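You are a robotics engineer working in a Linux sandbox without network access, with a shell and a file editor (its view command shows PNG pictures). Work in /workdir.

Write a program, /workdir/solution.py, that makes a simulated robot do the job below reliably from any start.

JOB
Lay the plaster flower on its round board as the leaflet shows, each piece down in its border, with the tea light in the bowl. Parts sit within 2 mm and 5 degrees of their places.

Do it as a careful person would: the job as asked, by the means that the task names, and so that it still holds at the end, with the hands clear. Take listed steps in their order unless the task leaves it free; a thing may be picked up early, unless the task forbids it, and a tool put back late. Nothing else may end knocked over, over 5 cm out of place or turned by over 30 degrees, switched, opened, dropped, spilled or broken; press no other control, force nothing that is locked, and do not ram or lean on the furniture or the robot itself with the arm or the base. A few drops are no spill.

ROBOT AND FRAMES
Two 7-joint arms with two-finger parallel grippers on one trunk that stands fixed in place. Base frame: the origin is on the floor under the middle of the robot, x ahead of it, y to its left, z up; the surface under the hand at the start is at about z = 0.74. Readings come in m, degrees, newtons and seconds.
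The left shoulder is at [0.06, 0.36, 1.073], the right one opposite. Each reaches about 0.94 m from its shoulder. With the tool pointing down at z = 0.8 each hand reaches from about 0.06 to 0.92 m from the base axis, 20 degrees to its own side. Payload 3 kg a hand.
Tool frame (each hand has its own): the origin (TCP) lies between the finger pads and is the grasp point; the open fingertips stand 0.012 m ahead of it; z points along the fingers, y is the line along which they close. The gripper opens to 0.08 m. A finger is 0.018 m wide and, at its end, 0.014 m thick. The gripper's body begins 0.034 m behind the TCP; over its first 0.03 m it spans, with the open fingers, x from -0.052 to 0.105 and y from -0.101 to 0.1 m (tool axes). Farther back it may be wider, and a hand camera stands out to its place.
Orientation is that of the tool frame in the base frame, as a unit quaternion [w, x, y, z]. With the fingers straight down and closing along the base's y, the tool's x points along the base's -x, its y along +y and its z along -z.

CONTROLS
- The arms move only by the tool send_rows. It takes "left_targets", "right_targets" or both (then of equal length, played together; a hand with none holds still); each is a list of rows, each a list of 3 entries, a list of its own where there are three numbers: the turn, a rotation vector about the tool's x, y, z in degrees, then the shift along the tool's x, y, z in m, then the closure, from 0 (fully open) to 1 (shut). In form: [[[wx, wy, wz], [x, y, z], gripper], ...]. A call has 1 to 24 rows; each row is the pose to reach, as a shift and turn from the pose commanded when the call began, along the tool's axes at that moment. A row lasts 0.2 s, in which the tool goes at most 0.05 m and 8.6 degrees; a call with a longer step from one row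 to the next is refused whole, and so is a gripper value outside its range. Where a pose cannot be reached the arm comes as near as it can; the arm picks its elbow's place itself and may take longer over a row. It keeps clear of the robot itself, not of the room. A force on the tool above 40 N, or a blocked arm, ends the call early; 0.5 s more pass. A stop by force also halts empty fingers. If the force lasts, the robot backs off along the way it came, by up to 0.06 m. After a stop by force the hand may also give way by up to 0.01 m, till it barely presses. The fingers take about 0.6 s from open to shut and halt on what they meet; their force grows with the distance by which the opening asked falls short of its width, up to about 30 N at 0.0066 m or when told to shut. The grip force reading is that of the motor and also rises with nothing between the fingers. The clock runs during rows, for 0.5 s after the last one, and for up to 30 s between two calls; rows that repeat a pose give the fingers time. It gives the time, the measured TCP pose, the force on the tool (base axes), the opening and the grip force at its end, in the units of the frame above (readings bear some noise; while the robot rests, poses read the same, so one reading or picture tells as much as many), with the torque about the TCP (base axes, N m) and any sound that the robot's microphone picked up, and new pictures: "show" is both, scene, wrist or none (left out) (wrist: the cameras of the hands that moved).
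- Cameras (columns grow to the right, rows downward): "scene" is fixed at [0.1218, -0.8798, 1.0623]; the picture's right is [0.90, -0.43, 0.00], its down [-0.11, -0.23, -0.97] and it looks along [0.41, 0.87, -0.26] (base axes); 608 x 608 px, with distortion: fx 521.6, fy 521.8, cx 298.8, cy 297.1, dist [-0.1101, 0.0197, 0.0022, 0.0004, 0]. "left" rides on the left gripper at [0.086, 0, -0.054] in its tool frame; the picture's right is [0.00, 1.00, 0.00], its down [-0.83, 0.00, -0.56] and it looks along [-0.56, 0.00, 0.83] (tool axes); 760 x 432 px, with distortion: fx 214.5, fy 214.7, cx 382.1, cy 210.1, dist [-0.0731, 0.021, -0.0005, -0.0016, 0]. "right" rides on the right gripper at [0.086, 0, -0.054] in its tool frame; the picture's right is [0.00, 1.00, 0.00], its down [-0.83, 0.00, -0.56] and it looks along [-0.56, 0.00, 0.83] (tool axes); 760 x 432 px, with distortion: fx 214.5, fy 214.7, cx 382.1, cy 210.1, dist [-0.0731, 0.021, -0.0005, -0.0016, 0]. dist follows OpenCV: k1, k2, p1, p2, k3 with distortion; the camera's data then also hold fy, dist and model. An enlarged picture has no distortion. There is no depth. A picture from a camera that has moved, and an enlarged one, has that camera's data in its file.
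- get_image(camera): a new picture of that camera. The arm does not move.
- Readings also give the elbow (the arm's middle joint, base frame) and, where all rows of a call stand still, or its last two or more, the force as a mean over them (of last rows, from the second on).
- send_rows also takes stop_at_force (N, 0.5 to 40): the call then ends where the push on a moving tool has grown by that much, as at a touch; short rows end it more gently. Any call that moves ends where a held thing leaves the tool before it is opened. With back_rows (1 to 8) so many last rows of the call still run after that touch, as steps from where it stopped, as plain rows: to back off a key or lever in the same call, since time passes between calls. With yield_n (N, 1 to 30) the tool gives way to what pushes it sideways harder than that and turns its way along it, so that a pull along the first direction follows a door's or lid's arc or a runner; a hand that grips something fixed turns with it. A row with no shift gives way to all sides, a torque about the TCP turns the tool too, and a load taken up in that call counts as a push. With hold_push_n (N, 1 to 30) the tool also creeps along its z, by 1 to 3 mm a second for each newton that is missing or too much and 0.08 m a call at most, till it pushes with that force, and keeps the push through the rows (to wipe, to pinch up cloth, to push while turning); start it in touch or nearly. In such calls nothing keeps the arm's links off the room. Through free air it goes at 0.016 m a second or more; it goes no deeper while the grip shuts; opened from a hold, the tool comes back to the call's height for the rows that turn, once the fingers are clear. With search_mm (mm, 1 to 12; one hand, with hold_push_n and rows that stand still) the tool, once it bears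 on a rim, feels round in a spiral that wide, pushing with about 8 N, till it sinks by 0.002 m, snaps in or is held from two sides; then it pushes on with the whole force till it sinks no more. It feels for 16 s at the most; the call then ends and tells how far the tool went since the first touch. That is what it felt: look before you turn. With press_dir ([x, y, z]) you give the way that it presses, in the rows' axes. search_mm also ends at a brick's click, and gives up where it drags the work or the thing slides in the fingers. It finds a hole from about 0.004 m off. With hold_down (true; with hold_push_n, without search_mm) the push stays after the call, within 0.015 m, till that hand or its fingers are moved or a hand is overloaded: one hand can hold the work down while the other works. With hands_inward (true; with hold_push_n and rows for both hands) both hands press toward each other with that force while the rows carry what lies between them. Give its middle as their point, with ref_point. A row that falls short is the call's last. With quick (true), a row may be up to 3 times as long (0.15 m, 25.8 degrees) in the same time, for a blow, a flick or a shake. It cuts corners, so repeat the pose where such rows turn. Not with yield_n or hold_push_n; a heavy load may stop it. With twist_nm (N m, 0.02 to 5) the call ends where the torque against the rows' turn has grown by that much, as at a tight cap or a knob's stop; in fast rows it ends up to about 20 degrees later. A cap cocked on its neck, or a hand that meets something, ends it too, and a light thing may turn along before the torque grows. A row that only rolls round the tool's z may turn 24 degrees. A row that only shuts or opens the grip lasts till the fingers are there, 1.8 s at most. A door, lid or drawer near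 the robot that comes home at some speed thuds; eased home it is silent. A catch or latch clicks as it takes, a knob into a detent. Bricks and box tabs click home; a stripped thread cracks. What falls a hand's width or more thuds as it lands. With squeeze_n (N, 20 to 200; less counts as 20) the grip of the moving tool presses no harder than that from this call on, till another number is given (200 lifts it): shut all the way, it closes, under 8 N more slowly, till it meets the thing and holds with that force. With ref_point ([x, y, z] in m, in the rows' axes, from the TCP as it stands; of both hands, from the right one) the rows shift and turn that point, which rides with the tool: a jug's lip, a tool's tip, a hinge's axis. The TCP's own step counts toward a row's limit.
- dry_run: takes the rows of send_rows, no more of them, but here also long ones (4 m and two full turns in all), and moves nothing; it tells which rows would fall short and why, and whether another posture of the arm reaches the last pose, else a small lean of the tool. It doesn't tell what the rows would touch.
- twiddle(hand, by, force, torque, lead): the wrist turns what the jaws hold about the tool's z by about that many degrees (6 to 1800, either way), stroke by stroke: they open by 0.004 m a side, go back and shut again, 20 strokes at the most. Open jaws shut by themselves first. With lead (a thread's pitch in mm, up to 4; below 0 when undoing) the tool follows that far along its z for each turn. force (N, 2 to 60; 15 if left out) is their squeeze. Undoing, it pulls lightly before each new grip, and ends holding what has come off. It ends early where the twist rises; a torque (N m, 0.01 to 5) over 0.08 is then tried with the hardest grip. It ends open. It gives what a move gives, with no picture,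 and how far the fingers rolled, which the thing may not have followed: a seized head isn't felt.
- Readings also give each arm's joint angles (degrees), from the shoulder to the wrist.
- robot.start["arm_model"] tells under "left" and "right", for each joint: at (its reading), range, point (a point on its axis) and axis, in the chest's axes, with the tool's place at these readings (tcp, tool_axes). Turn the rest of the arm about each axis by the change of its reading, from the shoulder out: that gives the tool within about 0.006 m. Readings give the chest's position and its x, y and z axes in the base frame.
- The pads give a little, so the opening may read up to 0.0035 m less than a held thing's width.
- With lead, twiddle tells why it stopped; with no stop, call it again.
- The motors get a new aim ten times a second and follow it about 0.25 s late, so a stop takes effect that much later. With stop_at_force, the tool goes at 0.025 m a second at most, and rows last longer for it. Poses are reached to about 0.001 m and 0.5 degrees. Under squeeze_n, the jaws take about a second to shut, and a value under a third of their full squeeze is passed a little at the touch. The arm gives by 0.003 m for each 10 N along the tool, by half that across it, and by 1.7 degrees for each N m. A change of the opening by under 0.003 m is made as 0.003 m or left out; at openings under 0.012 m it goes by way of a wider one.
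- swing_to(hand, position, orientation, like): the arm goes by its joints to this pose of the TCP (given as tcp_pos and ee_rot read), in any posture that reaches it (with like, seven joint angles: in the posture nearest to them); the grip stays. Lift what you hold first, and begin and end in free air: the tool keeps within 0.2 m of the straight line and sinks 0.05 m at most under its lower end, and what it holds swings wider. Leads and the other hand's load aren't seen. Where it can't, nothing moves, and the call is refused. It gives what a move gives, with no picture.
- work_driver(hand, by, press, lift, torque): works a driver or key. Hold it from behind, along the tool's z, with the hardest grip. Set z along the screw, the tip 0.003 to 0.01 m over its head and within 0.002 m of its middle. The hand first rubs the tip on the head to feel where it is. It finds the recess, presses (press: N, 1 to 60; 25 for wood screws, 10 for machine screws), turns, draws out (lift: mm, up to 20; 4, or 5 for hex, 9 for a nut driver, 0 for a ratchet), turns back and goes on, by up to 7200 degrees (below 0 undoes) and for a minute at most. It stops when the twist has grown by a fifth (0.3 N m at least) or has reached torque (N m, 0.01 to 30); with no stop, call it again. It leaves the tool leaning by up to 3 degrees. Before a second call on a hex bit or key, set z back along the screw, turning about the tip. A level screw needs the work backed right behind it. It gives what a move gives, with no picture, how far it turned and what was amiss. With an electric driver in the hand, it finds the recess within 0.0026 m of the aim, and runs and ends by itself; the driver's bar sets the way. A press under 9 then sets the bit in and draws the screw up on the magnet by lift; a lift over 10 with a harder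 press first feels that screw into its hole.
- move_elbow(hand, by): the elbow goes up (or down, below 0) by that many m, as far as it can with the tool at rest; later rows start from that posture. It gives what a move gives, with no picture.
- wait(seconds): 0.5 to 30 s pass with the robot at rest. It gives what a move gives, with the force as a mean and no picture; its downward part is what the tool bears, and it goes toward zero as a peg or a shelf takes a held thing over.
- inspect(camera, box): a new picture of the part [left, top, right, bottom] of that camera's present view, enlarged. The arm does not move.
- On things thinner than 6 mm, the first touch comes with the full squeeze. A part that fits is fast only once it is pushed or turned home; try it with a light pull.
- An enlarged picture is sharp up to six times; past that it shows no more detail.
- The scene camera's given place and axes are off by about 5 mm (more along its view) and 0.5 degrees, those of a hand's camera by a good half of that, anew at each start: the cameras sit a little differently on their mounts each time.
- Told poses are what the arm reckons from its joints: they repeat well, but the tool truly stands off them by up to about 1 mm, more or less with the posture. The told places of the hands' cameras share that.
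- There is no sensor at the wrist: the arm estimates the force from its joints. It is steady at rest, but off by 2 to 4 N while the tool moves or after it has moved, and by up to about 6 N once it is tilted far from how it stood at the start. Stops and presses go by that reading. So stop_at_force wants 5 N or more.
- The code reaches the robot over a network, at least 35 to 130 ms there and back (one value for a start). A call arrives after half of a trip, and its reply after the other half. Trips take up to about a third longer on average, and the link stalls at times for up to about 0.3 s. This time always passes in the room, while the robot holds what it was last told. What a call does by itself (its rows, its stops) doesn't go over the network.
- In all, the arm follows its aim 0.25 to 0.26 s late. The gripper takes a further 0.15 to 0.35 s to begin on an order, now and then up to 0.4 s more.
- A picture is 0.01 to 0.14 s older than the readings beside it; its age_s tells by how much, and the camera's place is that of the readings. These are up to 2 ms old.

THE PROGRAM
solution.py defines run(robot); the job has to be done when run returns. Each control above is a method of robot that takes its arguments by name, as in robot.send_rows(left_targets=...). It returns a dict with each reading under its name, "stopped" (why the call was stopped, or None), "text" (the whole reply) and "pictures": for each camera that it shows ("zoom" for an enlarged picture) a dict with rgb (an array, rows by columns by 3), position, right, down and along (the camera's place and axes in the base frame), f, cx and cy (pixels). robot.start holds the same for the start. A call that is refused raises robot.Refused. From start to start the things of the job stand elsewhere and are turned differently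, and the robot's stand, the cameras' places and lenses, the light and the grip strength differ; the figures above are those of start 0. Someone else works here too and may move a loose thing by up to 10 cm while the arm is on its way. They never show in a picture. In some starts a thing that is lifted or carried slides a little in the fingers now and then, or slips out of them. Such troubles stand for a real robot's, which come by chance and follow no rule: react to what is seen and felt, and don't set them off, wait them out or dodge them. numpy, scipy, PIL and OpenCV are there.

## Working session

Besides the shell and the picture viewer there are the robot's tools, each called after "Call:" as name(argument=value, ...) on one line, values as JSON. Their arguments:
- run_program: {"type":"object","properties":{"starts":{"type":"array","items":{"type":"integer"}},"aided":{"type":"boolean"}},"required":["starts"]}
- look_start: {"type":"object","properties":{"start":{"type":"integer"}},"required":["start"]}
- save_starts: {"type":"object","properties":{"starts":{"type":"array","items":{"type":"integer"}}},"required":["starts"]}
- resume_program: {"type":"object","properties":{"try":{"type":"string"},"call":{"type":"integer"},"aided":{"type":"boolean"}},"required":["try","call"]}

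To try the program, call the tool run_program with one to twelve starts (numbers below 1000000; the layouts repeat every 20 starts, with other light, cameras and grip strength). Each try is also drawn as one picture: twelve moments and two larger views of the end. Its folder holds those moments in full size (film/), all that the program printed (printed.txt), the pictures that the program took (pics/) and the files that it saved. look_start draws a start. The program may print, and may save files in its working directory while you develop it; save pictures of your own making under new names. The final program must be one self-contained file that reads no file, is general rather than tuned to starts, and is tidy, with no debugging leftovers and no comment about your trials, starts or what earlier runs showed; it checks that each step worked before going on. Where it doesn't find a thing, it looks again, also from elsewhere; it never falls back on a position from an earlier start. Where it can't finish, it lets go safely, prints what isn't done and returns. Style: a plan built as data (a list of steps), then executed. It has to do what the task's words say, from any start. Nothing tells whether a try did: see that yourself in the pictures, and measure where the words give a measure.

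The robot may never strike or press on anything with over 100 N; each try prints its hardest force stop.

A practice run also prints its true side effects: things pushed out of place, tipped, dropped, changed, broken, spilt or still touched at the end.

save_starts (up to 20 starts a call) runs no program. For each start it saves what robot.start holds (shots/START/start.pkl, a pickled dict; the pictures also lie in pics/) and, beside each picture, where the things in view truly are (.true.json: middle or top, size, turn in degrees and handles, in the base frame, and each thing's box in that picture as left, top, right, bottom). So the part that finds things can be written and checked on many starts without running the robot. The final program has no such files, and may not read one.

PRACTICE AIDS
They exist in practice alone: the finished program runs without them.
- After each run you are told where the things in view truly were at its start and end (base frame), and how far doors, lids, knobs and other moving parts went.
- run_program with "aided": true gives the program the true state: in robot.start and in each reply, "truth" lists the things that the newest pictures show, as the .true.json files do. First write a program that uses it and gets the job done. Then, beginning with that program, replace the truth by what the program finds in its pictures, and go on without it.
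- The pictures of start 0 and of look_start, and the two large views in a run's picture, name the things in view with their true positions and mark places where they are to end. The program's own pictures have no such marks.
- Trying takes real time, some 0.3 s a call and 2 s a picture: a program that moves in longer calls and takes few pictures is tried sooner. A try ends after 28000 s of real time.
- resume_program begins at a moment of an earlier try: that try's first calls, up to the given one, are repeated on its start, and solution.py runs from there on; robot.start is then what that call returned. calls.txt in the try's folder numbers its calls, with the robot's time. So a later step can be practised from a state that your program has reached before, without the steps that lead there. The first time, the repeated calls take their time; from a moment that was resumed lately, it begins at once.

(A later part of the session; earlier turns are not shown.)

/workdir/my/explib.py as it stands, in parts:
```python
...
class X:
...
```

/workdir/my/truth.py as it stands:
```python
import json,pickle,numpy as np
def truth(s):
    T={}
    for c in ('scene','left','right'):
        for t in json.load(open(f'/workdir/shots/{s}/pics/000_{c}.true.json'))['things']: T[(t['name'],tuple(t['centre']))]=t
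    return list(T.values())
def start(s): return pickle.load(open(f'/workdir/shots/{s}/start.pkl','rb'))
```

View /workdir/my/a.png

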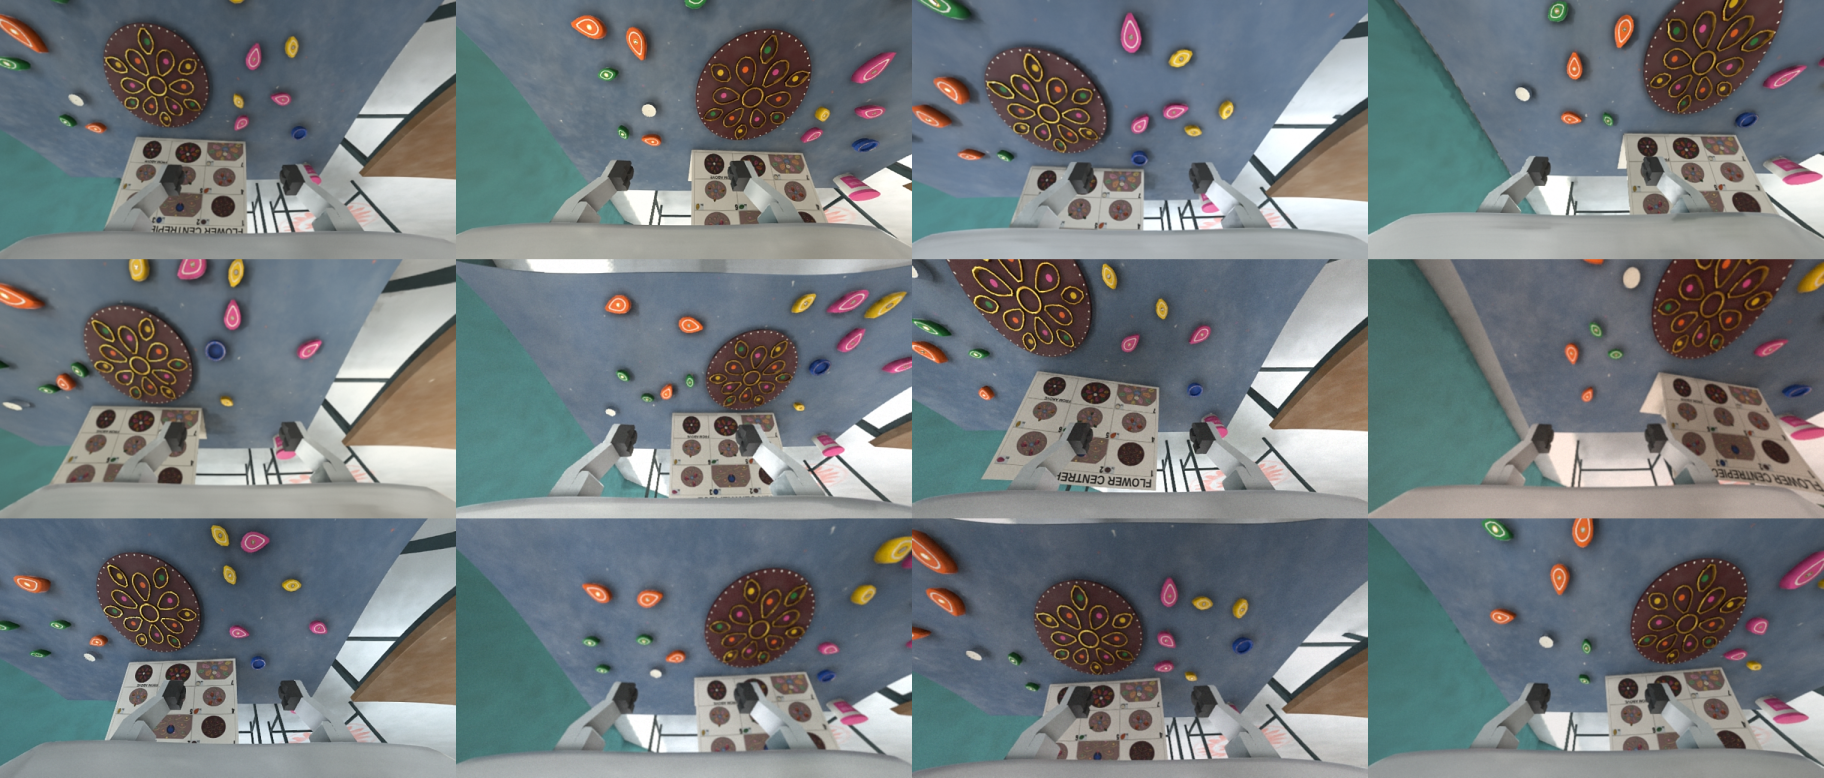

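```bash
mkdir -p /workdir/src; cd /workdir/src; cat > a_head.py <<'E'
"""Lay the plaster flower on its board in the leaflet's order, with the tea light in the bowl.

The hand cameras are calibrated on the dots of the board. Each piece is found, taken by its
upper half and carried over its border. There the piece and the board are measured with the same
camera, so that neither the camera's mount nor the arm's own error counts. The piece is then
lowered, let go and checked.

Lengths are in metres, angles in degrees, poses are 4 x 4 matrices in the base frame. A piece's
frame lies in the middle of its underside, the board's in the middle of its upper face.
"""
from dataclasses import dataclass
from itertools import product

import cv2
import numpy as np
from scipy.ndimage import gaussian_filter1d
from scipy.optimize import least_squares, linear_sum_assignment
from scipy.spatial.transform import Rotation


# ---------------------------------------------------------------- geometry

def pose(x=0.0, y=0.0, z=0.0, yaw=0.0):
    c, s = np.cos(np.radians(yaw)), np.sin(np.radians(yaw))
    return np.array([[c, -s, 0, x], [s, c, 0, y], [0, 0, 1, z], [0, 0, 0, 1.0]])


def twist(shift=(0, 0, 0), turn=(0, 0, 0)):
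    """The pose made of a shift and a rotation vector."""
    result = pose(*shift)
    result[:3, :3] = Rotation.from_rotvec(turn, degrees=True).as_matrix()
    return result


def inverse(frame):
    return np.linalg.inv(frame)


def apply(frame, points):
    return points @ frame[:3, :3].T + frame[:3, 3]


def turn_of(frame):
    return Rotation.from_matrix(frame[:3, :3]).as_rotvec(degrees=True)


def yaw_of(frame):
    return np.degrees(np.arctan2(frame[1, 0], frame[0, 0]))


def tilt_of(frame):
    return np.degrees(np.arccos(np.clip(frame[2, 2], -1, 1)))


def wrap(angle, period=360):
    return (angle + period / 2) % period - period / 2


def levelled(frame, z):
    return pose(frame[0, 3], frame[1, 3], z, yaw_of(frame))


def raised(frame, by):
    return pose(z=by) @ frame


def apart(first, second):
    """The level distance between two poses."""
    return np.linalg.norm(first[:2, 3] - second[:2, 3])


def at_height(points, z):
    return np.concatenate([points, np.full(points.shape[:-1] + (1,), z)], axis=-1)


def circle(radius, count, phase=0.0):
    angles = np.radians(phase + np.arange(count) * 360 / count)
    return radius * np.c_[np.cos(angles), np.sin(angles)]


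def mirrored(half_mm):
    """A closed, anticlockwise outline from its upper half in millimetres."""
    half = np.array(half_mm) / 1000
    return np.r_[half, half[::-1] * [1, -1]]


def edge_normals(outline):
    edges = np.roll(outline, -1, axis=0) - outline
    return np.c_[edges[:, 1], -edges[:, 0]] / np.linalg.norm(edges, axis=1)[:, None]


def outside(outline, points):
    """How far points lie outside a convex outline; below zero within it."""
    normals = edge_normals(outline)
    return (points[..., :2] @ normals.T - (outline * normals).sum(1)).max(-1)


def box_points(xs, ys, zs):
    return np.array(list(product(xs, ys, zs)), float)


def disc(radius):
    size = 2 * int(round(radius)) + 1
    return cv2.getStructuringElement(cv2.MORPH_ELLIPSE, (size, size))


# ---------------------------------------------------------------- the kit and the plan

TABLE_Z = 0.74
BOARD_RADIUS = 0.148
BOARD_Z = TABLE_Z + 0.012
BORDER_HEIGHT = 0.006
LEAFLET_WIDTH, LEAFLET_DEPTH, LEAFLET_HEIGHT, LEAFLET_LEAN = 0.42, 0.2, 0.265, 30


@dataclass(frozen=True, eq=False)
class Shape:
    outline: np.ndarray     # seen from above
    height: float
    mark: np.ndarray        # the middle of the line drawn on its top, or else its rim
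    mark_width: object      # that line's width: per edge, the same all round, or 0 for a rim
    period: int             # the turn after which it looks the same; 0 if it is round
    widest_at: float        # where along its length the fingers take it
    tip_height: float       # how far over its underside the fingertips stay
    sinks: float            # how deep it sits in its seat


def plaster(half_mm, period, widest_at):
    """A plaster piece: its white line runs between 0.6 and 0.7 times its outline."""
    outline = mirrored(half_mm)
    widths = 0.1 * (outline * edge_normals(outline)).sum(1)
    return Shape(outline, 0.0181, 0.65 * outline, widths, period, widest_at, 0.008, BORDER_HEIGHT)


PETAL = plaster([(25.6, 4.1), (20.1, 12.1), (12.2, 17.1), (3, 19), (-8, 17.2), (-22, 11.5),
                 (-36, 3)], 360, 0.002)
LEAF = plaster([(23, 3), (12, 11.5), (0.01, 14.5), (-0.01, 14.5), (-12, 11.5), (-23, 3)], 180, 0.0)
BOWL = Shape(circle(0.027, 24), 0.022, circle(0.0235, 48), 0.001, 0, 0.0, 0.010, BORDER_HEIGHT)
CANDLE = Shape(circle(0.019, 24), 0.0174, circle(0.01905, 48), 0, 0, 0.0, 0.0115, 0.010)


@dataclass(frozen=True, eq=False)
class Kind:
    name: str
    shape: Shape
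    hues: tuple             # None for a white thing
    saturation: float       # the least for a coloured thing, the most for a white one


LAMP_BOWL = Kind("lamp bowl", BOWL, (205, 245), 0.5)
PINK_PETAL = Kind("pink petal", PETAL, (305, 355), 0.28)
ORANGE_PETAL = Kind("orange petal", PETAL, (6, 31), 0.42)
GREEN_LEAF = Kind("green leaf", LEAF, (85, 165), 0.2)
YELLOW_LEAF = Kind("yellow leaf", LEAF, (34, 62), 0.42)
TEA_LIGHT = Kind("tea light", CANDLE, None, 0.32)
KINDS = (LAMP_BOWL, PINK_PETAL, ORANGE_PETAL, GREEN_LEAF, YELLOW_LEAF, TEA_LIGHT)


@dataclass(frozen=True, eq=False)
class Place:
    kind: Kind
    seat: np.ndarray        # in the board's frame, or in the frame of the piece that it lies in
    within: object = None   # the place of that piece


def ring_of(kind, radius, first):
    return [Place(kind, pose(yaw=first + turn) @ pose(x=radius)) for turn in (0, 120, 240)]


MIDDLE = Place(LAMP_BOWL, pose())

# The leaflet's steps 2 to 7; its step 1 is the bare board.
PLAN = [
    ("set the bowl in the middle", [MIDDLE]),
    ("lay the pink petals", ring_of(PINK_PETAL, 0.076, 30)),
    ("lay the orange petals", ring_of(ORANGE_PETAL, 0.076, 90)),
    ("lay the green leaves", ring_of(GREEN_LEAF, 0.110, 60)),
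    ("lay the yellow leaves", ring_of(YELLOW_LEAF, 0.110, 0)),
    ("put the tea light in the bowl", [Place(TEA_LIGHT, pose(z=0.012), MIDDLE)]),
]
PLACES = [place for _, places in PLAN for place in places]

# The board has a coloured dot in each border, and white dots round its edge.
DOTTED = [place for place in PLACES if place.kind.shape.period]
COLOUR_DOTS = np.array([place.seat[:3, 3] for place in DOTTED])
WHITE_DOTS = at_height(circle(0.143, 48), 0)
COLOUR_DOT_RADIUS, WHITE_DOT_RADIUS = 0.007, 0.0018


class Trouble(Exception):
    """A move didn't work out; it may be tried anew."""

E
cat > b_vision.py <<'E'

# ---------------------------------------------------------------- pictures

def lens_pixels(lens, points):
    """Where points, given in a camera's frame, show in its picture."""
    depth = np.maximum(points[..., 2], 1e-3)
    x, y = np.clip(points[..., 0] / depth, -9, 9), np.clip(points[..., 1] / depth, -9, 9)
    k1, k2, p1, p2, k3 = lens.get("dist", np.zeros(5))
    r2 = x * x + y * y
    gain = 1 + r2 * (k1 + r2 * (k2 + r2 * k3))
    u = lens["f"] * (x * gain + 2 * p1 * x * y + p2 * (r2 + 2 * x * x))
    v = lens.get("fy", lens["f"]) * (y * gain + p1 * (r2 + 2 * y * y) + 2 * p2 * x * y)
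    return np.stack([u + lens["cx"], v + lens["cy"]], axis=-1)


def grid(frame, half_x, half_y, step):
    """Points on a frame's x-y plane, as an image with x along the rows and y down the columns."""
    count_x, count_y = round(half_x / step), round(half_y / step)
    x, y = np.meshgrid(np.arange(-count_x, count_x + 1), np.arange(-count_y, count_y + 1))
    return apply(frame, at_height(np.stack([x, y], axis=-1) * step, 0))


class View:
    """A picture together with its camera's pose."""

    def __init__(self, picture, camera):
        self.lens = picture
        self.rgb = picture["rgb"].astype(np.float32) / 255
        self.camera = camera

    def colours(self, points):
        """The colours at an image-shaped array of points; black where the picture ends."""
        pixels = lens_pixels(self.lens, apply(inverse(self.camera), points)) - 0.5
        pixels = np.clip(pixels, -9, 9999).astype(np.float32)
        return cv2.remap(self.rgb, pixels[..., 0], pixels[..., 1], cv2.INTER_LINEAR)

    def rays(self, points):
        """The sight lines to points, as unit vectors in the camera's frame."""
        local = apply(inverse(self.camera), points)
        return local / np.linalg.norm(local, axis=-1, keepdims=True)

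    def distance(self, frame):
        return np.linalg.norm(frame[:3, 3] - self.camera[:3, 3])

    def onto(self, frame, z):
        """A pose moved along its sight line to a height, and levelled."""
        eye = self.camera[:3, 3]
        sight = frame[:3, 3] - eye
        return pose(*(eye + sight * (z - eye[2]) / sight[2]), yaw_of(frame))


def hit_plane(camera, rays, frame):
    """Where a camera's sight lines meet a frame's x-y plane, in that frame."""
    relative = inverse(frame) @ camera
    directions = rays @ relative[:3, :3].T
    return relative[:2, 3] - directions[:, :2] * (relative[2, 3] / directions[:, 2:])


def coloured(rgb, kind):
    """The mask of all that has the colour of a kind."""
    hue, saturation, value = cv2.split(cv2.cvtColor(rgb, cv2.COLOR_RGB2HSV))
    lit = value > 0.03
    usual = np.median(value[lit]) if lit.any() else 1.0
    if kind.hues is None:
        return (saturation < kind.saturation) & (value > min(1.55 * usual, 0.9))
    floor = 1.25 * usual if kind.hues[0] > 300 or kind.hues[0] < 60 else 0.4 * usual
    return ((hue > kind.hues[0]) & (hue < kind.hues[1]) & (saturation > kind.saturation)
            & (value > min(floor, 0.5)))


# ---------------------------------------------------------------- finding the board

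def find_dots(view, board, dots, radius, reach):
    """The dots of one size that show whole near where they should, and the sight lines to them."""
    offsets = grid(pose(), reach, reach, radius / 6).reshape(-1, 3)
    spread = np.linalg.norm(offsets, axis=1)
    offsets, spread = offsets[spread <= reach], spread[spread <= reach]
    rim = spread > 0.88 * reach
    middles = dots.copy()
    for _ in range(4):
        rgb = view.colours(apply(board, middles[:, None] + offsets))
        ground = np.median(rgb[:, rim], axis=1)
        contrast = np.linalg.norm(rgb - ground[:, None], axis=2)
        peak = np.percentile(contrast, 100 - 25 * (radius / reach) ** 2, axis=1)
        weight = np.clip((contrast / (peak[:, None] + 1e-6) - 0.5) * 3 + 0.5, 0, 1)
        shift = weight @ offsets / (weight.sum(1)[:, None] + 1e-6)
        middles += shift
    size = np.sqrt(weight.mean(1)) * reach / radius
    inertia = np.sqrt(2 * weight @ spread ** 2 / (weight.sum(1) + 1e-6)) / radius
    good = ((peak > 0.15) & (abs(size - 1.03) < 0.25) & (inertia < 1.15 * size)
            & (weight[:, rim].max(1) < 0.3) & (np.linalg.norm(shift, axis=1) < 0.1 * radius)
            & (ground[:, 0] > ground[:, 1]) & (rgb.max(2).min(1) > 0.01))
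    return dots[good], view.rays(apply(board, middles[good]))


def ray_misfit(camera, board, dots, rays):
    local = apply(inverse(camera) @ board, dots)
    return (local / np.linalg.norm(local, axis=1, keepdims=True) - rays).ravel()


def fit_board(view, guess):
    """The board's pose as this view has it, its dots and their sight lines; None if it's not there."""
    board = guess
    for _ in range(2):
        found = [find_dots(view, board, WHITE_DOTS, WHITE_DOT_RADIUS, 0.0045),
                 find_dots(view, board, COLOUR_DOTS, COLOUR_DOT_RADIUS, 0.0092)]
        dots, rays = (np.concatenate(part) for part in zip(*found))
        if len(dots) < 8:
            return None

        def moved(x):
            return guess @ twist(x[:3] / 1000, x[3:])

        def misfit(x):
            prior = x / [10, 10, 3, 0.4, 0.4, 5]
            return np.r_[ray_misfit(view.camera, moved(x), dots, rays) / 0.0005, prior]

        board = moved(least_squares(misfit, np.zeros(6), loss="cauchy").x)
    close = np.linalg.norm(ray_misfit(view.camera, board, dots, rays).reshape(-1, 3), axis=1) < 0.002
    if close.sum() < max(8, 0.7 * len(dots)) or np.ptp(dots[close], axis=0).max() < 0.1:
        return None
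    return board, dots[close], rays[close]


def spot_board(view, around, reach):
    """The middle of the dark red disc, roughly; None if there is none."""
    step = 0.004
    points = grid(around, reach, reach, step)
    rgb = view.colours(points)
    red = (rgb[..., 0] > 1.1 * rgb[..., 2]) & (rgb[..., 0] > 1.15 * rgb[..., 1])
    blue = rgb[..., 2] > 1.03 * rgb[..., 0]
    radii = np.linalg.norm(grid(pose(), 0.18, 0.18, step), axis=-1)
    face, surround = radii < BOARD_RADIUS, (radii > BOARD_RADIUS + 0.008) & (radii < 0.18)
    share = [cv2.filter2D(mask.astype(np.float32), -1, area / area.sum(),
                          borderType=cv2.BORDER_CONSTANT)
             for mask, area in ((red, face), (blue, face), (blue, surround))]
    score = share[0] - share[1] + share[2]
    best = np.unravel_index(score.argmax(), score.shape)
    return pose(*points[best]) if share[0][best] > 0.4 and score[best] > 0.8 else None


def search_board(view, rough):
    """Like fit_board, but from a rough middle, with nothing known of the board's turn."""
    step = 0.0008
    points = grid(rough, 0.18, 0.18, step)
    white = cv2.morphologyEx(view.colours(points).min(2), cv2.MORPH_TOPHAT, disc(0.004 / step))
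    white = cv2.GaussianBlur(np.clip(white, 0, 0.3), (0, 0), 0.001 / step)
    centre, radius = white.shape[0] // 2, round(0.148 / step)
    best = (-1.0,)
    for phase in np.arange(0, 7.5, 0.5):
        comb = np.zeros((2 * radius + 1,) * 2, np.float32)
        for x, y, _ in np.round(apply(pose(yaw=phase), WHITE_DOTS) / step).astype(int):
            comb[radius + y, radius + x] = 1
        _, score, _, (x, y) = cv2.minMaxLoc(cv2.matchTemplate(white, comb, cv2.TM_CCORR))
        best = max(best, (score, phase, (x + radius - centre) * step, (y + radius - centre) * step))
    _, phase, x, y = best
    middle = apply(rough, np.array([x, y, 0]))
    masks = {kind: coloured(view.colours(points), kind) for kind in {p.kind for p in DOTTED}}

    def colour_match(board):
        """How well the dots, or the pieces that lie on them, have the colours of the plan."""
        total = 0
        for place in DOTTED:
            shape, seat = place.kind.shape, board @ place.seat
            shares = []
            for probe in (at_height(circle(0.004, 8), 0), at_height(0.85 * shape.outline, shape.height)):
                spots = hit_plane(view.camera, view.rays(apply(seat, probe)), rough) / step
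                x, y = np.clip(np.round(spots).astype(int) + centre, 0, 2 * centre).T
                shares.append(masks[place.kind][y, x].mean())
            total += sum(shares)
        return total

    turns = [pose(*middle, yaw_of(rough) + phase + turn) for turn in np.arange(0, 120, 7.5)]
    guess = max(turns, key=colour_match)
    return fit_board(view, guess) if colour_match(guess) > 5 else None


def find_leaflet(views, board):
    """The middle of the leaflet's lower edge, with x pointing behind it; None if it isn't seen."""
    step = 0.003
    along = np.linspace(-0.27, 0.27, 181)
    on_edge = abs(along) < LEAFLET_WIDTH / 2
    weights = np.where(on_edge, 1 / on_edge.sum(), -0.5 / (~on_edge).sum())[:, None]
    best = (0.35, None)
    for yaw in range(-40, 41, 2):
        points = grid(pose(*board[:2, 3], TABLE_Z, yaw) @ pose(x=0.27), 0.18, 0.6, step)
        edge = 0
        for view in views:
            red = view.colours(points)[..., 0]
            rise = np.roll(red, -2, axis=1) / (np.roll(red, 2, axis=1) + 1e-3)
            edge = np.maximum(edge, np.clip((rise - 1.15) / 0.5, 0, 1) * (np.roll(red, 3, axis=1) > 0.02))
        score = cv2.filter2D(edge, -1, weights, borderType=cv2.BORDER_CONSTANT)[:, 3:-3]
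        row, column = np.unravel_index(score.argmax(), score.shape)
        if score[row, column] > best[0]:
            best = (score[row, column], pose(*points[row, column + 3], yaw))
    return best[1]


# ---------------------------------------------------------------- finding pieces

def spot_pieces(view, kind):
    """The rough poses of all patches that have the colour and about the size of a kind."""
    step, shape = 0.0015, kind.shape
    points = grid(pose(0.55, 0, TABLE_Z + 0.8 * shape.height), 0.5, 0.85, step)
    mask = coloured(view.colours(points), kind).astype(np.uint8)
    if kind.hues is None:
        mask = cv2.morphologyEx(mask, cv2.MORPH_OPEN, disc(0.010 / step))
    else:
        mask = cv2.morphologyEx(mask, cv2.MORPH_CLOSE, disc(0.003 / step))
        for contour in cv2.findContours(mask, cv2.RETR_LIST, cv2.CHAIN_APPROX_SIMPLE)[0]:
            if cv2.contourArea(contour) * step ** 2 < 0.0007:
                cv2.drawContours(mask, [contour], 0, 1, cv2.FILLED)
        mask = cv2.morphologyEx(mask, cv2.MORPH_OPEN, disc(0.008 / step))
    area = cv2.contourArea((shape.outline / step).astype(np.float32))
    _, _, sizes, middles = cv2.connectedComponentsWithStats(mask)
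    return [pose(*points[round(y), round(x), :2], TABLE_Z)
            for size, (x, y) in zip(sizes[1:, cv2.CC_STAT_AREA], middles[1:]) if 0.4 < size / area < 5]


def mark_signal(rgb, shape):
    """The grey picture in which a shape's mark stands out bright."""
    if shape is BOWL:
        return rgb[..., 0] + rgb[..., 1] - 1.2 * rgb[..., 2]
    return rgb[..., 0] if shape is CANDLE else rgb.min(-1)


def mark_samples(shape):
    """Points along a shape's mark, with its normal and its width at each."""
    ends = np.roll(shape.mark, -1, axis=0)
    widths = np.broadcast_to(shape.mark_width, len(ends))
    samples = []
    for start, end, normal, width in zip(shape.mark, ends, edge_normals(shape.mark), widths):
        count = int(np.linalg.norm(end - start) / 0.0011)
        for share in (np.arange(count) + 1) / (count + 1):
            samples.append([*(start + share * (end - start)), *normal, width])
    samples = np.array(samples)
    return samples[:, :2], samples[:, 2:4], samples[:, 4]


def match_mark(view, kind, top, reach):
    """The pose in the plane of top, within reach of it, at which the kind's mark shows best."""
    step, shape = 0.0005, kind.shape
    rgb = view.colours(grid(top, reach + 0.032, reach + 0.032, step))
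    signal = mark_signal(rgb, shape)
    if kind.hues is not None:
        near = cv2.dilate(coloured(rgb, kind).astype(np.uint8), disc(0.0025 / step))
        signal = np.minimum(cv2.morphologyEx(signal, cv2.MORPH_TOPHAT, disc(0.0022 / step)), 0.3) * near
    signal = cv2.GaussianBlur(signal, (0, 0), 0.0005 / step)
    points, normals, widths = mark_samples(shape)
    flank = normals * (widths[:, None] / 2 + 0.002)
    taps = [(points, 1), (points + flank, -0.5), (points - flank, -0.5)]
    if kind.hues is None:
        taps = [(points - flank, 1), (points + flank, -1)]
    radius = round(0.032 / step)
    best = (-np.inf,)
    for yaw in range(0, shape.period or 1, 6):
        comb = np.zeros((2 * radius + 1,) * 2, np.float32)
        for spots, weight in taps:
            x, y = (np.round(spots @ pose(yaw=yaw)[:2, :2].T / step).astype(int) + radius).T
            np.add.at(comb, (y, x), weight)
        scores = cv2.matchTemplate(signal, comb, cv2.TM_CCORR)
        _, score, _, spot = cv2.minMaxLoc(scores)
        best = max(best, (score, yaw, *((np.array(spot) - len(scores) // 2) * step)))
    _, yaw, x, y = best
    return top @ pose(x, y, 0, wrap(yaw, shape.period or 360))


def trace_mark(view, shape, top, samples, reach):
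    """How far outward of each sample the mark shows, and whether it is distinct there."""
    step = 0.00005
    points, normals, widths = samples
    count = round((reach + 0.003) / step)
    across = np.arange(-count, count + 1) * step
    probes = apply(top, at_height(points[:, None] + across[:, None] * normals[:, None], 0))
    rgb = view.colours(probes)
    blur = max(0.0002, 0.6 * view.distance(top) / view.lens["f"])
    slope = gaussian_filter1d(mark_signal(rgb, shape), blur / step, axis=1, order=1) * blur / step
    rows = np.arange(len(points))
    middles = count + np.arange(-round(reach / step), round(reach / step) + 1)
    half = np.round(widths / 2 / step).astype(int)[:, None]
    fall = -slope[rows[:, None], middles + half]
    rise = slope[rows[:, None], middles - half] if widths.any() else fall
    best = np.sqrt(np.maximum(fall, 0) * np.maximum(rise, 0)).argmax(1)
    strength = np.minimum(fall[rows, best], rise[rows, best])
    window = np.arange(-round(2 * blur / step), round(2 * blur / step) + 1)
    edges = []
    for sign in (1, -1) if widths.any() else (1,):
        cells = np.clip(middles[best][:, None] + sign * half + window, 0, 2 * count)
        steep = -sign * slope[rows[:, None], cells]
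        weight = np.maximum(steep - 0.5 * steep.max(1, keepdims=True), 1e-9)
        edges.append((weight * across[cells]).sum(1) / weight.sum(1))
    distinct = (strength > 0.02) & (rgb.max(2)[:, middles].min(1) > 0.01)
    return np.mean(edges, axis=0), distinct


def fit_piece(view, kind, guess, reach, least=0.7):
    """The pose of a piece that lies within reach of a guess; None if none shows.

    At least the given share of its mark has to be seen.
    """
    shape = kind.shape
    points, normals, _ = samples = mark_samples(shape)
    start = top = match_mark(view, kind, guess @ pose(z=shape.height), reach)
    grain = max(0.00006, 0.3 * view.distance(top) / view.lens["f"])
    x = np.zeros(6)

    def moved(x):
        return start @ twist(x[:3] / 1000, x[3:])

    for search in (0.003, 0.002, 0.001, 0.0007):
        offsets, distinct = trace_mark(view, shape, top, samples, search)
        if distinct.mean() < 0.6 * least:
            return None
        rays = view.rays(apply(top, at_height(points + offsets[:, None] * normals, 0)))

        def gaps(x):
            return ((hit_plane(view.camera, rays, moved(x)) - points) * normals).sum(1)

        def misfit(x):
            return np.r_[gaps(x)[distinct] / grain, x / [20, 20, 10, 10, 10, 20 if shape.period else 0.1]]

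        x = least_squares(misfit, x, loss="cauchy", f_scale=search / 0.0005).x
        top = moved(x)
    if (distinct & (abs(gaps(x)) < 0.0002 + 2 * grain)).mean() < least:
        return None
    return top @ pose(z=-shape.height)

E
cd ../my; cat > tv.py <<'E'
import sys,time
exec(open('../src/a_head.py').read()+open('../src/b_vision.py').read())
from truth import *
np.set_printoptions(precision=2,suppress=True,linewidth=200)
def told(p):
    T=np.eye(4); M=np.c_[p['right'],p['down'],p['along']]; U,_,V=np.linalg.svd(M); T[:3,:3]=U@V; T[:3,3]=p['position']; return T
def desc(T): return f"{T[:3,3]*1000} yaw {yaw_of(T):.2f} tilt {tilt_of(T):.2f}" if T is not None else 'None'
E
cat > t1.py <<'E'
exec(open('tv.py').read())
L=pickle.load(open('../runs/003_start0/log.pkl','rb')); X=pickle.load(open('ba.pkl','rb'))
def V(k):
    l=L[k]; T=told(l['pic'])
    if l['cam']=='right': T=T@twist(X[10:13],np.degrees(X[7:10]))
    return View(l['pic'],T)
for k in range(8):
    t=time.time(); v=V(k); r=spot_board(v,pose(.55,0,BOARD_Z),.6); b=search_board(v,r); print(k,desc(r),desc(b[0]),len(b[1]),round(time.time()-t,2))
for k in range(8,16):
    b2=fit_board(V(k),b[0]); print(k,b2 and (desc(b2[0]),len(b2[1])))
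for ks,kind,c in [((16,17,18),ORANGE_PETAL,(.424,-.293)),((20,21,22),GREEN_LEAF,(.484,-.377)),((24,25,26),TEA_LIGHT,(.58,-.29)),((29,30,31),LAMP_BOWL,(.713,.443)),((33,34,35),PINK_PETAL,(.582,.348)),((37,38,39),YELLOW_LEAF,(.445,.348))]:
    for k in ks:
        t=time.time(); print(k,kind.name,desc(fit_piece(V(k),kind,pose(*c,TABLE_Z),.015)),round(time.time()-t,2))
E
python3 t1.py
cat > t2.py <<'E'
exec(open('tv.py').read())
for s in range(20):
    d=start(s); T=truth(s); views=[]; out=[]
    for h in ('left','right'):
        p=dict(d['pictures'][h]); p['rgb']=p['rgb'][:268]; v=View(p,told(p)); views.append(v)
        r=spot_board(v,pose(.55,0,BOARD_Z),.6); out.append(None if r is None else (r[:2,3]-T[0]['centre'][:2])*1000)
    t=time.time(); lf=find_leaflet(views,pose(*T[0]['centre'])); tl=[t for t in T if t['name']=='leaflet']
    if tl and lf is not None:
        e=inverse(pose(*tl[0]['centre'][:2],.74,tl[0]['yaw']+90))@lf; out.append(desc(e))
    else: out.append(desc(lf))
    miss=[];extra=[]
    for kind in KINDS:
        c=[q for v in views for q in spot_pieces(v,kind)]
        tt=[np.array(t['centre'][:2]) for t in T if t['name'].split()[0]==kind.name.split()[0]]
        for q in tt:
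            if min([np.linalg.norm(q-x[:2,3]) for x in c]+[1])>.018: miss.append((kind.name,q))
        for x in c:
            if min(np.linalg.norm(q-x[:2,3]) for q in tt)>.025: extra.append((kind.name,x[:2,3]))
    print(s,*out,'MISS',miss,'EXTRA',extra,round(time.time()-t,1))
E
python3 t2.py | sed 's/array//g'
```

```text
0 [538. -16. 752.] yaw 0.00 tilt 0.00 [539.78 -17.49 752.99] yaw 117.32 tilt 0.04 44 0.43
1 [538. -16. 752.] yaw 0.00 tilt 0.00 [539.79 -17.53 752.95] yaw 117.33 tilt 0.03 40 0.34
2 [538. -20. 752.] yaw 0.00 tilt 0.00 [539.6  -17.69 752.91] yaw 117.31 tilt 0.04 41 0.34
3 [538. -16. 752.] yaw 0.00 tilt 0.00 [539.88 -17.3  752.72] yaw 117.31 tilt 0.02 41 0.34
4 [538. -16. 752.] yaw 0.00 tilt 0.00 [539.8  -17.39 752.88] yaw 117.32 tilt 0.02 40 0.32
5 [542. -16. 752.] yaw 0.00 tilt 0.00 [539.77 -17.64 752.6 ] yaw 117.31 tilt 0.03 41 0.34
6 [542. -20. 752.] yaw 0.00 tilt 0.00 [539.74 -17.56 752.6 ] yaw 117.32 tilt 0.03 34 0.33
7 [538. -16. 752.] yaw 0.00 tilt 0.00 [539.48 -17.78 752.75] yaw 117.30 tilt 0.03 35 0.34
8 None
9 None
10 None
11 ('[539.43 -17.61 752.64] yaw 117.28 tilt 0.03', 11)
12 None
13 None
14 None
15 None
16 orange petal [ 418.44 -295.53  740.31] yaw -168.05 tilt 2.73 0.25
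17 orange petal [ 417.96 -295.57  740.49] yaw -168.08 tilt 0.16 0.14
18 orange petal [ 417.77 -295.41  740.49] yaw -167.95 tilt 0.13 0.13
20 green leaf [ 482.72 -378.85  740.35] yaw -82.17 tilt 0.80 0.1
21 green leaf [ 483.01 -378.65  740.55] yaw -82.16 tilt 0.09 0.08
22 green leaf [ 482.92 -378.22  740.64] yaw -82.19 tilt 0.21 0.08
24 tea light [ 577.67 -291.87  740.89] yaw -0.03 tilt 2.79 0.04
25 tea light [ 578.19 -291.25  740.92] yaw -0.01 tilt 0.05 0.04
26 tea light [ 578.38 -291.29  741.33] yaw 0.01 tilt 0.08 0.04
29 lamp bowl [712.78 446.17 740.12] yaw 0.04 tilt 3.27 0.04
30 lamp bowl [713.12 445.52 739.97] yaw 0.00 tilt 0.13 0.04
31 lamp bowl [712.58 445.09 739.98] yaw 0.00 tilt 0.17 0.05
33 pink petal [583.89 354.55 739.56] yaw 79.78 tilt 2.89 0.14
34 pink petal [584.04 355.19 739.64] yaw 79.75 tilt 0.20 0.13
35 pink petal [583.92 355.04 739.84] yaw 79.55 tilt 0.19 0.13
37 yellow leaf [445.81 351.25 739.58] yaw 14.12 tilt 2.41 0.1
38 yellow leaf [445.98 350.03 739.94] yaw 14.16 tilt 0.30 0.08
39 yellow leaf [446.28 350.41 739.87] yaw 14.09 tilt 0.38 0.09
0 [1. 4.] [-3. -8.] [-98.53   2.64   0.  ] yaw -1.00 tilt 0.00 MISS [('green leaf', ([ 0.35, -0.17])), ('yellow leaf', ([0.35, 0.21]))] EXTRA [('lamp bowl', ([0.7, 0.4]))] 2.0
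1 None [ 3. -3.] [-96.5    3.98   0.  ] yaw -0.00 tilt 0.00 MISS [('pink petal', ([0.41, 0.41])), ('pink petal', ([0.31, 0.31])), ('pink petal', ([0.38, 0.17])), ('yellow leaf', ([0.4 , 0.28])), ('yellow leaf', ([0.3 , 0.21]))] EXTRA [('tea light', ([ 0.67, -0.15])), ('tea light', ([ 0.65, -0.12]))] 1.7
2 [5. 0.] None [-98.76  -4.92   0.  ] yaw 1.00 tilt 0.00 MISS [('pink petal', ([0.29, 0.44])), ('pink petal', ([0.24, 0.27])), ('orange petal', ([ 0.33, -0.29])), ('orange petal', ([ 0.37, -0.37])), ('green leaf', ([ 0.42, -0.22])), ('yellow leaf', ([0.35, 0.29])), ('tea light', ([ 0.58, -0.38]))] EXTRA [('tea light', ([0.75, 0.72]))] 2.0
3 [-4.  5.] [  0. -11.] [767.33 101.02 740.  ] yaw -2.00 tilt 0.00 MISS [] EXTRA [('tea light', ([ 0.87, -0.1 ])), ('tea light', ([0.88, 0.65]))] 2.0
4 [ 3. -3.] None [-95.04 -40.03   0.  ] yaw 3.00 tilt 0.00 MISS [('lamp bowl', ([0.3 , 0.49])), ('pink petal', ([0.33, 0.33])), ('orange petal', ([ 0.43, -0.25])), ('green leaf', ([ 0.33, -0.16])), ('green leaf', ([ 0.37, -0.32])), ('green leaf', ([ 0.41, -0.16])), ('yellow leaf', ([0.29, 0.25])), ('yellow leaf', ([0.42, 0.34])), ('tea light', ([ 0.35, -0.38]))] EXTRA [('pink petal', ([0.82, 0.59])), ('pink petal', ([0.87, 0.63])), ('pink petal', ([0.82, 0.61])), ('green leaf', ([0.87, 0.04])), ('tea light', ([0.81, 0.2 ]))] 2.0
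5 [1. 0.] [1. 0.] [-95.01 -16.28   0.  ] yaw 2.00 tilt 0.00 MISS [('tea light', ([ 0.38, -0.36]))] EXTRA [('tea light', ([0.89, 0.6 ]))] 2.0
6 None [ 1. -2.] [-97.19  -1.51   0.  ] yaw 0.00 tilt 0.00 MISS [('lamp bowl', ([0.39, 0.38])), ('pink petal', ([0.36, 0.14])), ('pink petal', ([0.45, 0.16])), ('green leaf', ([ 0.32, -0.41])), ('yellow leaf', ([0.49, 0.27]))] EXTRA [('pink petal', ([0.87, 0.44])), ('pink petal', ([0.94, 0.52])), ('pink petal', ([0.87, 0.46])), ('tea light', ([ 0.85, -0.3 ])), ('tea light', ([0.86, 0.53]))] 1.7
7 [-5. 10.] [-1.  2.] [ 889. -103.  740.] yaw 0.00 tilt 0.00 MISS [] EXTRA [('tea light', ([0.92, 0.56]))] 1.5
8 [-3.  6.] [-3. -6.] [-101.57    2.5     0.  ] yaw -1.00 tilt 0.00 MISS [('pink petal', ([0.42, 0.14])), ('pink petal', ([0.37, 0.35])), ('orange petal', ([ 0.4 , -0.31])), ('orange petal', ([ 0.4 , -0.23])), ('green leaf', ([ 0.4 , -0.38]))] EXTRA [('tea light', ([ 0.84, -0.19]))] 1.5
9 [-1.  0.] [ 3. -8.] [-98.93  -1.85   0.  ] yaw -1.00 tilt 0.00 MISS [('pink petal', ([0.3 , 0.11])), ('pink petal', ([0.26, 0.2 ])), ('orange petal', ([0.22, 0.02])), ('green leaf', ([ 0.28, -0.35])), ('green leaf', ([ 0.32, -0.55])), ('tea light', ([ 0.36, -0.33]))] EXTRA [('lamp bowl', ([0.51, 0.15])), ('pink petal', ([0.82, 0.41])), ('pink petal', ([0.86, 0.51])), ('tea light', ([ 0.71, -0.36])), ('tea light', ([0.72, 0.49])), ('tea light', ([ 0.84, -0.43])), ('tea light', ([ 0.76, -0.43])), ('tea light', ([ 0.74, -0.32])), ('tea light', ([ 0.83, -0.3 ])), ('tea light', ([ 0.7, -0.3])), ('tea light', ([ 0.76, -0.28])), ('tea light', ([ 0.83, -0.26])), ('tea light', ([ 0.75, -0.16])), ('tea light', ([ 0.82, -0.12])), ('tea light', ([ 0.82, -0.07])), ('tea light', ([ 0.75, -0.09])), ('tea light', ([0.87, 0.41])), ('tea light', ([0.81, 0.47]))] 1.5
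10 [-4.  4.] [ 8. -8.] [-94.23  -5.91   0.  ] yaw -2.00 tilt 0.00 MISS [('pink petal', ([0.27, 0.4 ])), ('pink petal', ([0.23, 0.01])), ('pink petal', ([0.28, 0.23])), ('orange petal', ([ 0.31, -0.24])), ('orange petal', ([ 0.34, -0.46])), ('green leaf', ([ 0.3 , -0.38])), ('green leaf', ([ 0.3 , -0.16]))] EXTRA [('pink petal', ([0.83, 0.54])), ('pink petal', ([0.82, 0.53])), ('tea light', ([ 0.75, -0.17]))] 1.6
11 [7. 4.] [3. 0.] [-92.64   4.08   0.  ] yaw -2.00 tilt 0.00 MISS [('orange petal', ([ 0.43, -0.34])), ('green leaf', ([ 0.37, -0.24]))] EXTRA [('tea light', ([0.78, 0.79]))] 2.2
12 [7. 0.] [3. 0.] [-92.6   -2.19   0.  ] yaw 0.00 tilt 0.00 MISS [('orange petal', ([ 0.36, -0.37]))] EXTRA [('pink petal', ([0.93, 0.41])), ('tea light', ([0.79, 0.51])), ('tea light', ([0.81, 0.49]))] 1.5
13 [4. 3.] [ 8. -1.] [-93.92  -9.98   0.  ] yaw 2.00 tilt 0.00 MISS [('pink petal', ([0.31, 0.16])), ('orange petal', ([ 0.34, -0.39])), ('green leaf', ([ 0.31, -0.29])), ('yellow leaf', ([0.32, 0.32]))] EXTRA [('lamp bowl', ([0.7 , 0.34])), ('tea light', ([0.85, 0.57]))] 1.7
14 [4. 5.] None [-100.88    2.32    0.  ] yaw 0.00 tilt 0.00 MISS [('orange petal', ([ 0.39, -0.38])), ('tea light', ([ 0.33, -0.18]))] EXTRA [('tea light', ([0.73, 0.7 ])), ('tea light', ([ 0.87, -0.05])), ('tea light', ([0.79, 0.28])), ('tea light', ([0.78, 0.41]))] 2.1
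15 [-1. -4.] [-1. -4.] [-96.73 -37.64   0.  ] yaw 2.00 tilt 0.00 MISS [('pink petal', ([0.37, 0.28])), ('pink petal', ([0.41, 0.47])), ('orange petal', ([ 0.46, -0.42])), ('green leaf', ([ 0.36, -0.32])), ('green leaf', ([ 0.43, -0.27])), ('yellow leaf', ([0.4 , 0.36]))] EXTRA [('yellow leaf', ([ 0.53, -0.08])), ('tea light', ([0.9 , 0.68]))] 1.7
16 [-2. 10.] [-2. -6.] [-92.78  -1.41   0.  ] yaw 1.00 tilt 0.00 MISS [] EXTRA [('lamp bowl', ([0.81, 0.27])), ('green leaf', ([ 0.78, -0.5 ])), ('green leaf', ([ 0.67, -0.49])), ('tea light', ([ 0.88, -0.2 ])), ('tea light', ([0.89, 0.62]))] 1.5
17 [-2.  0.] [2. 0.] [-92.26   1.15   0.  ] yaw 0.00 tilt 0.00 MISS [] EXTRA [] 1.6
18 [-1.  4.] [-5. -4.] [-101.27    4.4     0.  ] yaw -0.00 tilt 0.00 MISS [('pink petal', ([0.31, 0.1 ])), ('green leaf', ([ 0.38, -0.45])), ('green leaf', ([ 0.28, -0.24]))] EXTRA [('tea light', ([ 0.82, -0.54])), ('tea light', ([ 0.78, -0.49]))] 1.6
19 None [-3. -6.] [-100.67   -3.04    0.  ] yaw 0.00 tilt 0.00 MISS [('orange petal', ([ 0.37, -0.31])), ('green leaf', ([ 0.37, -0.49])), ('yellow leaf', ([0.39, 0.17])), ('yellow leaf', ([0.4 , 0.29])), ('tea light', ([ 0.33, -0.38]))] EXTRA [('lamp bowl', ([0.68, 0.21])), ('pink petal', ([0.88, 0.45])), ('pink petal', ([0.87, 0.47]))] 2.0
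```

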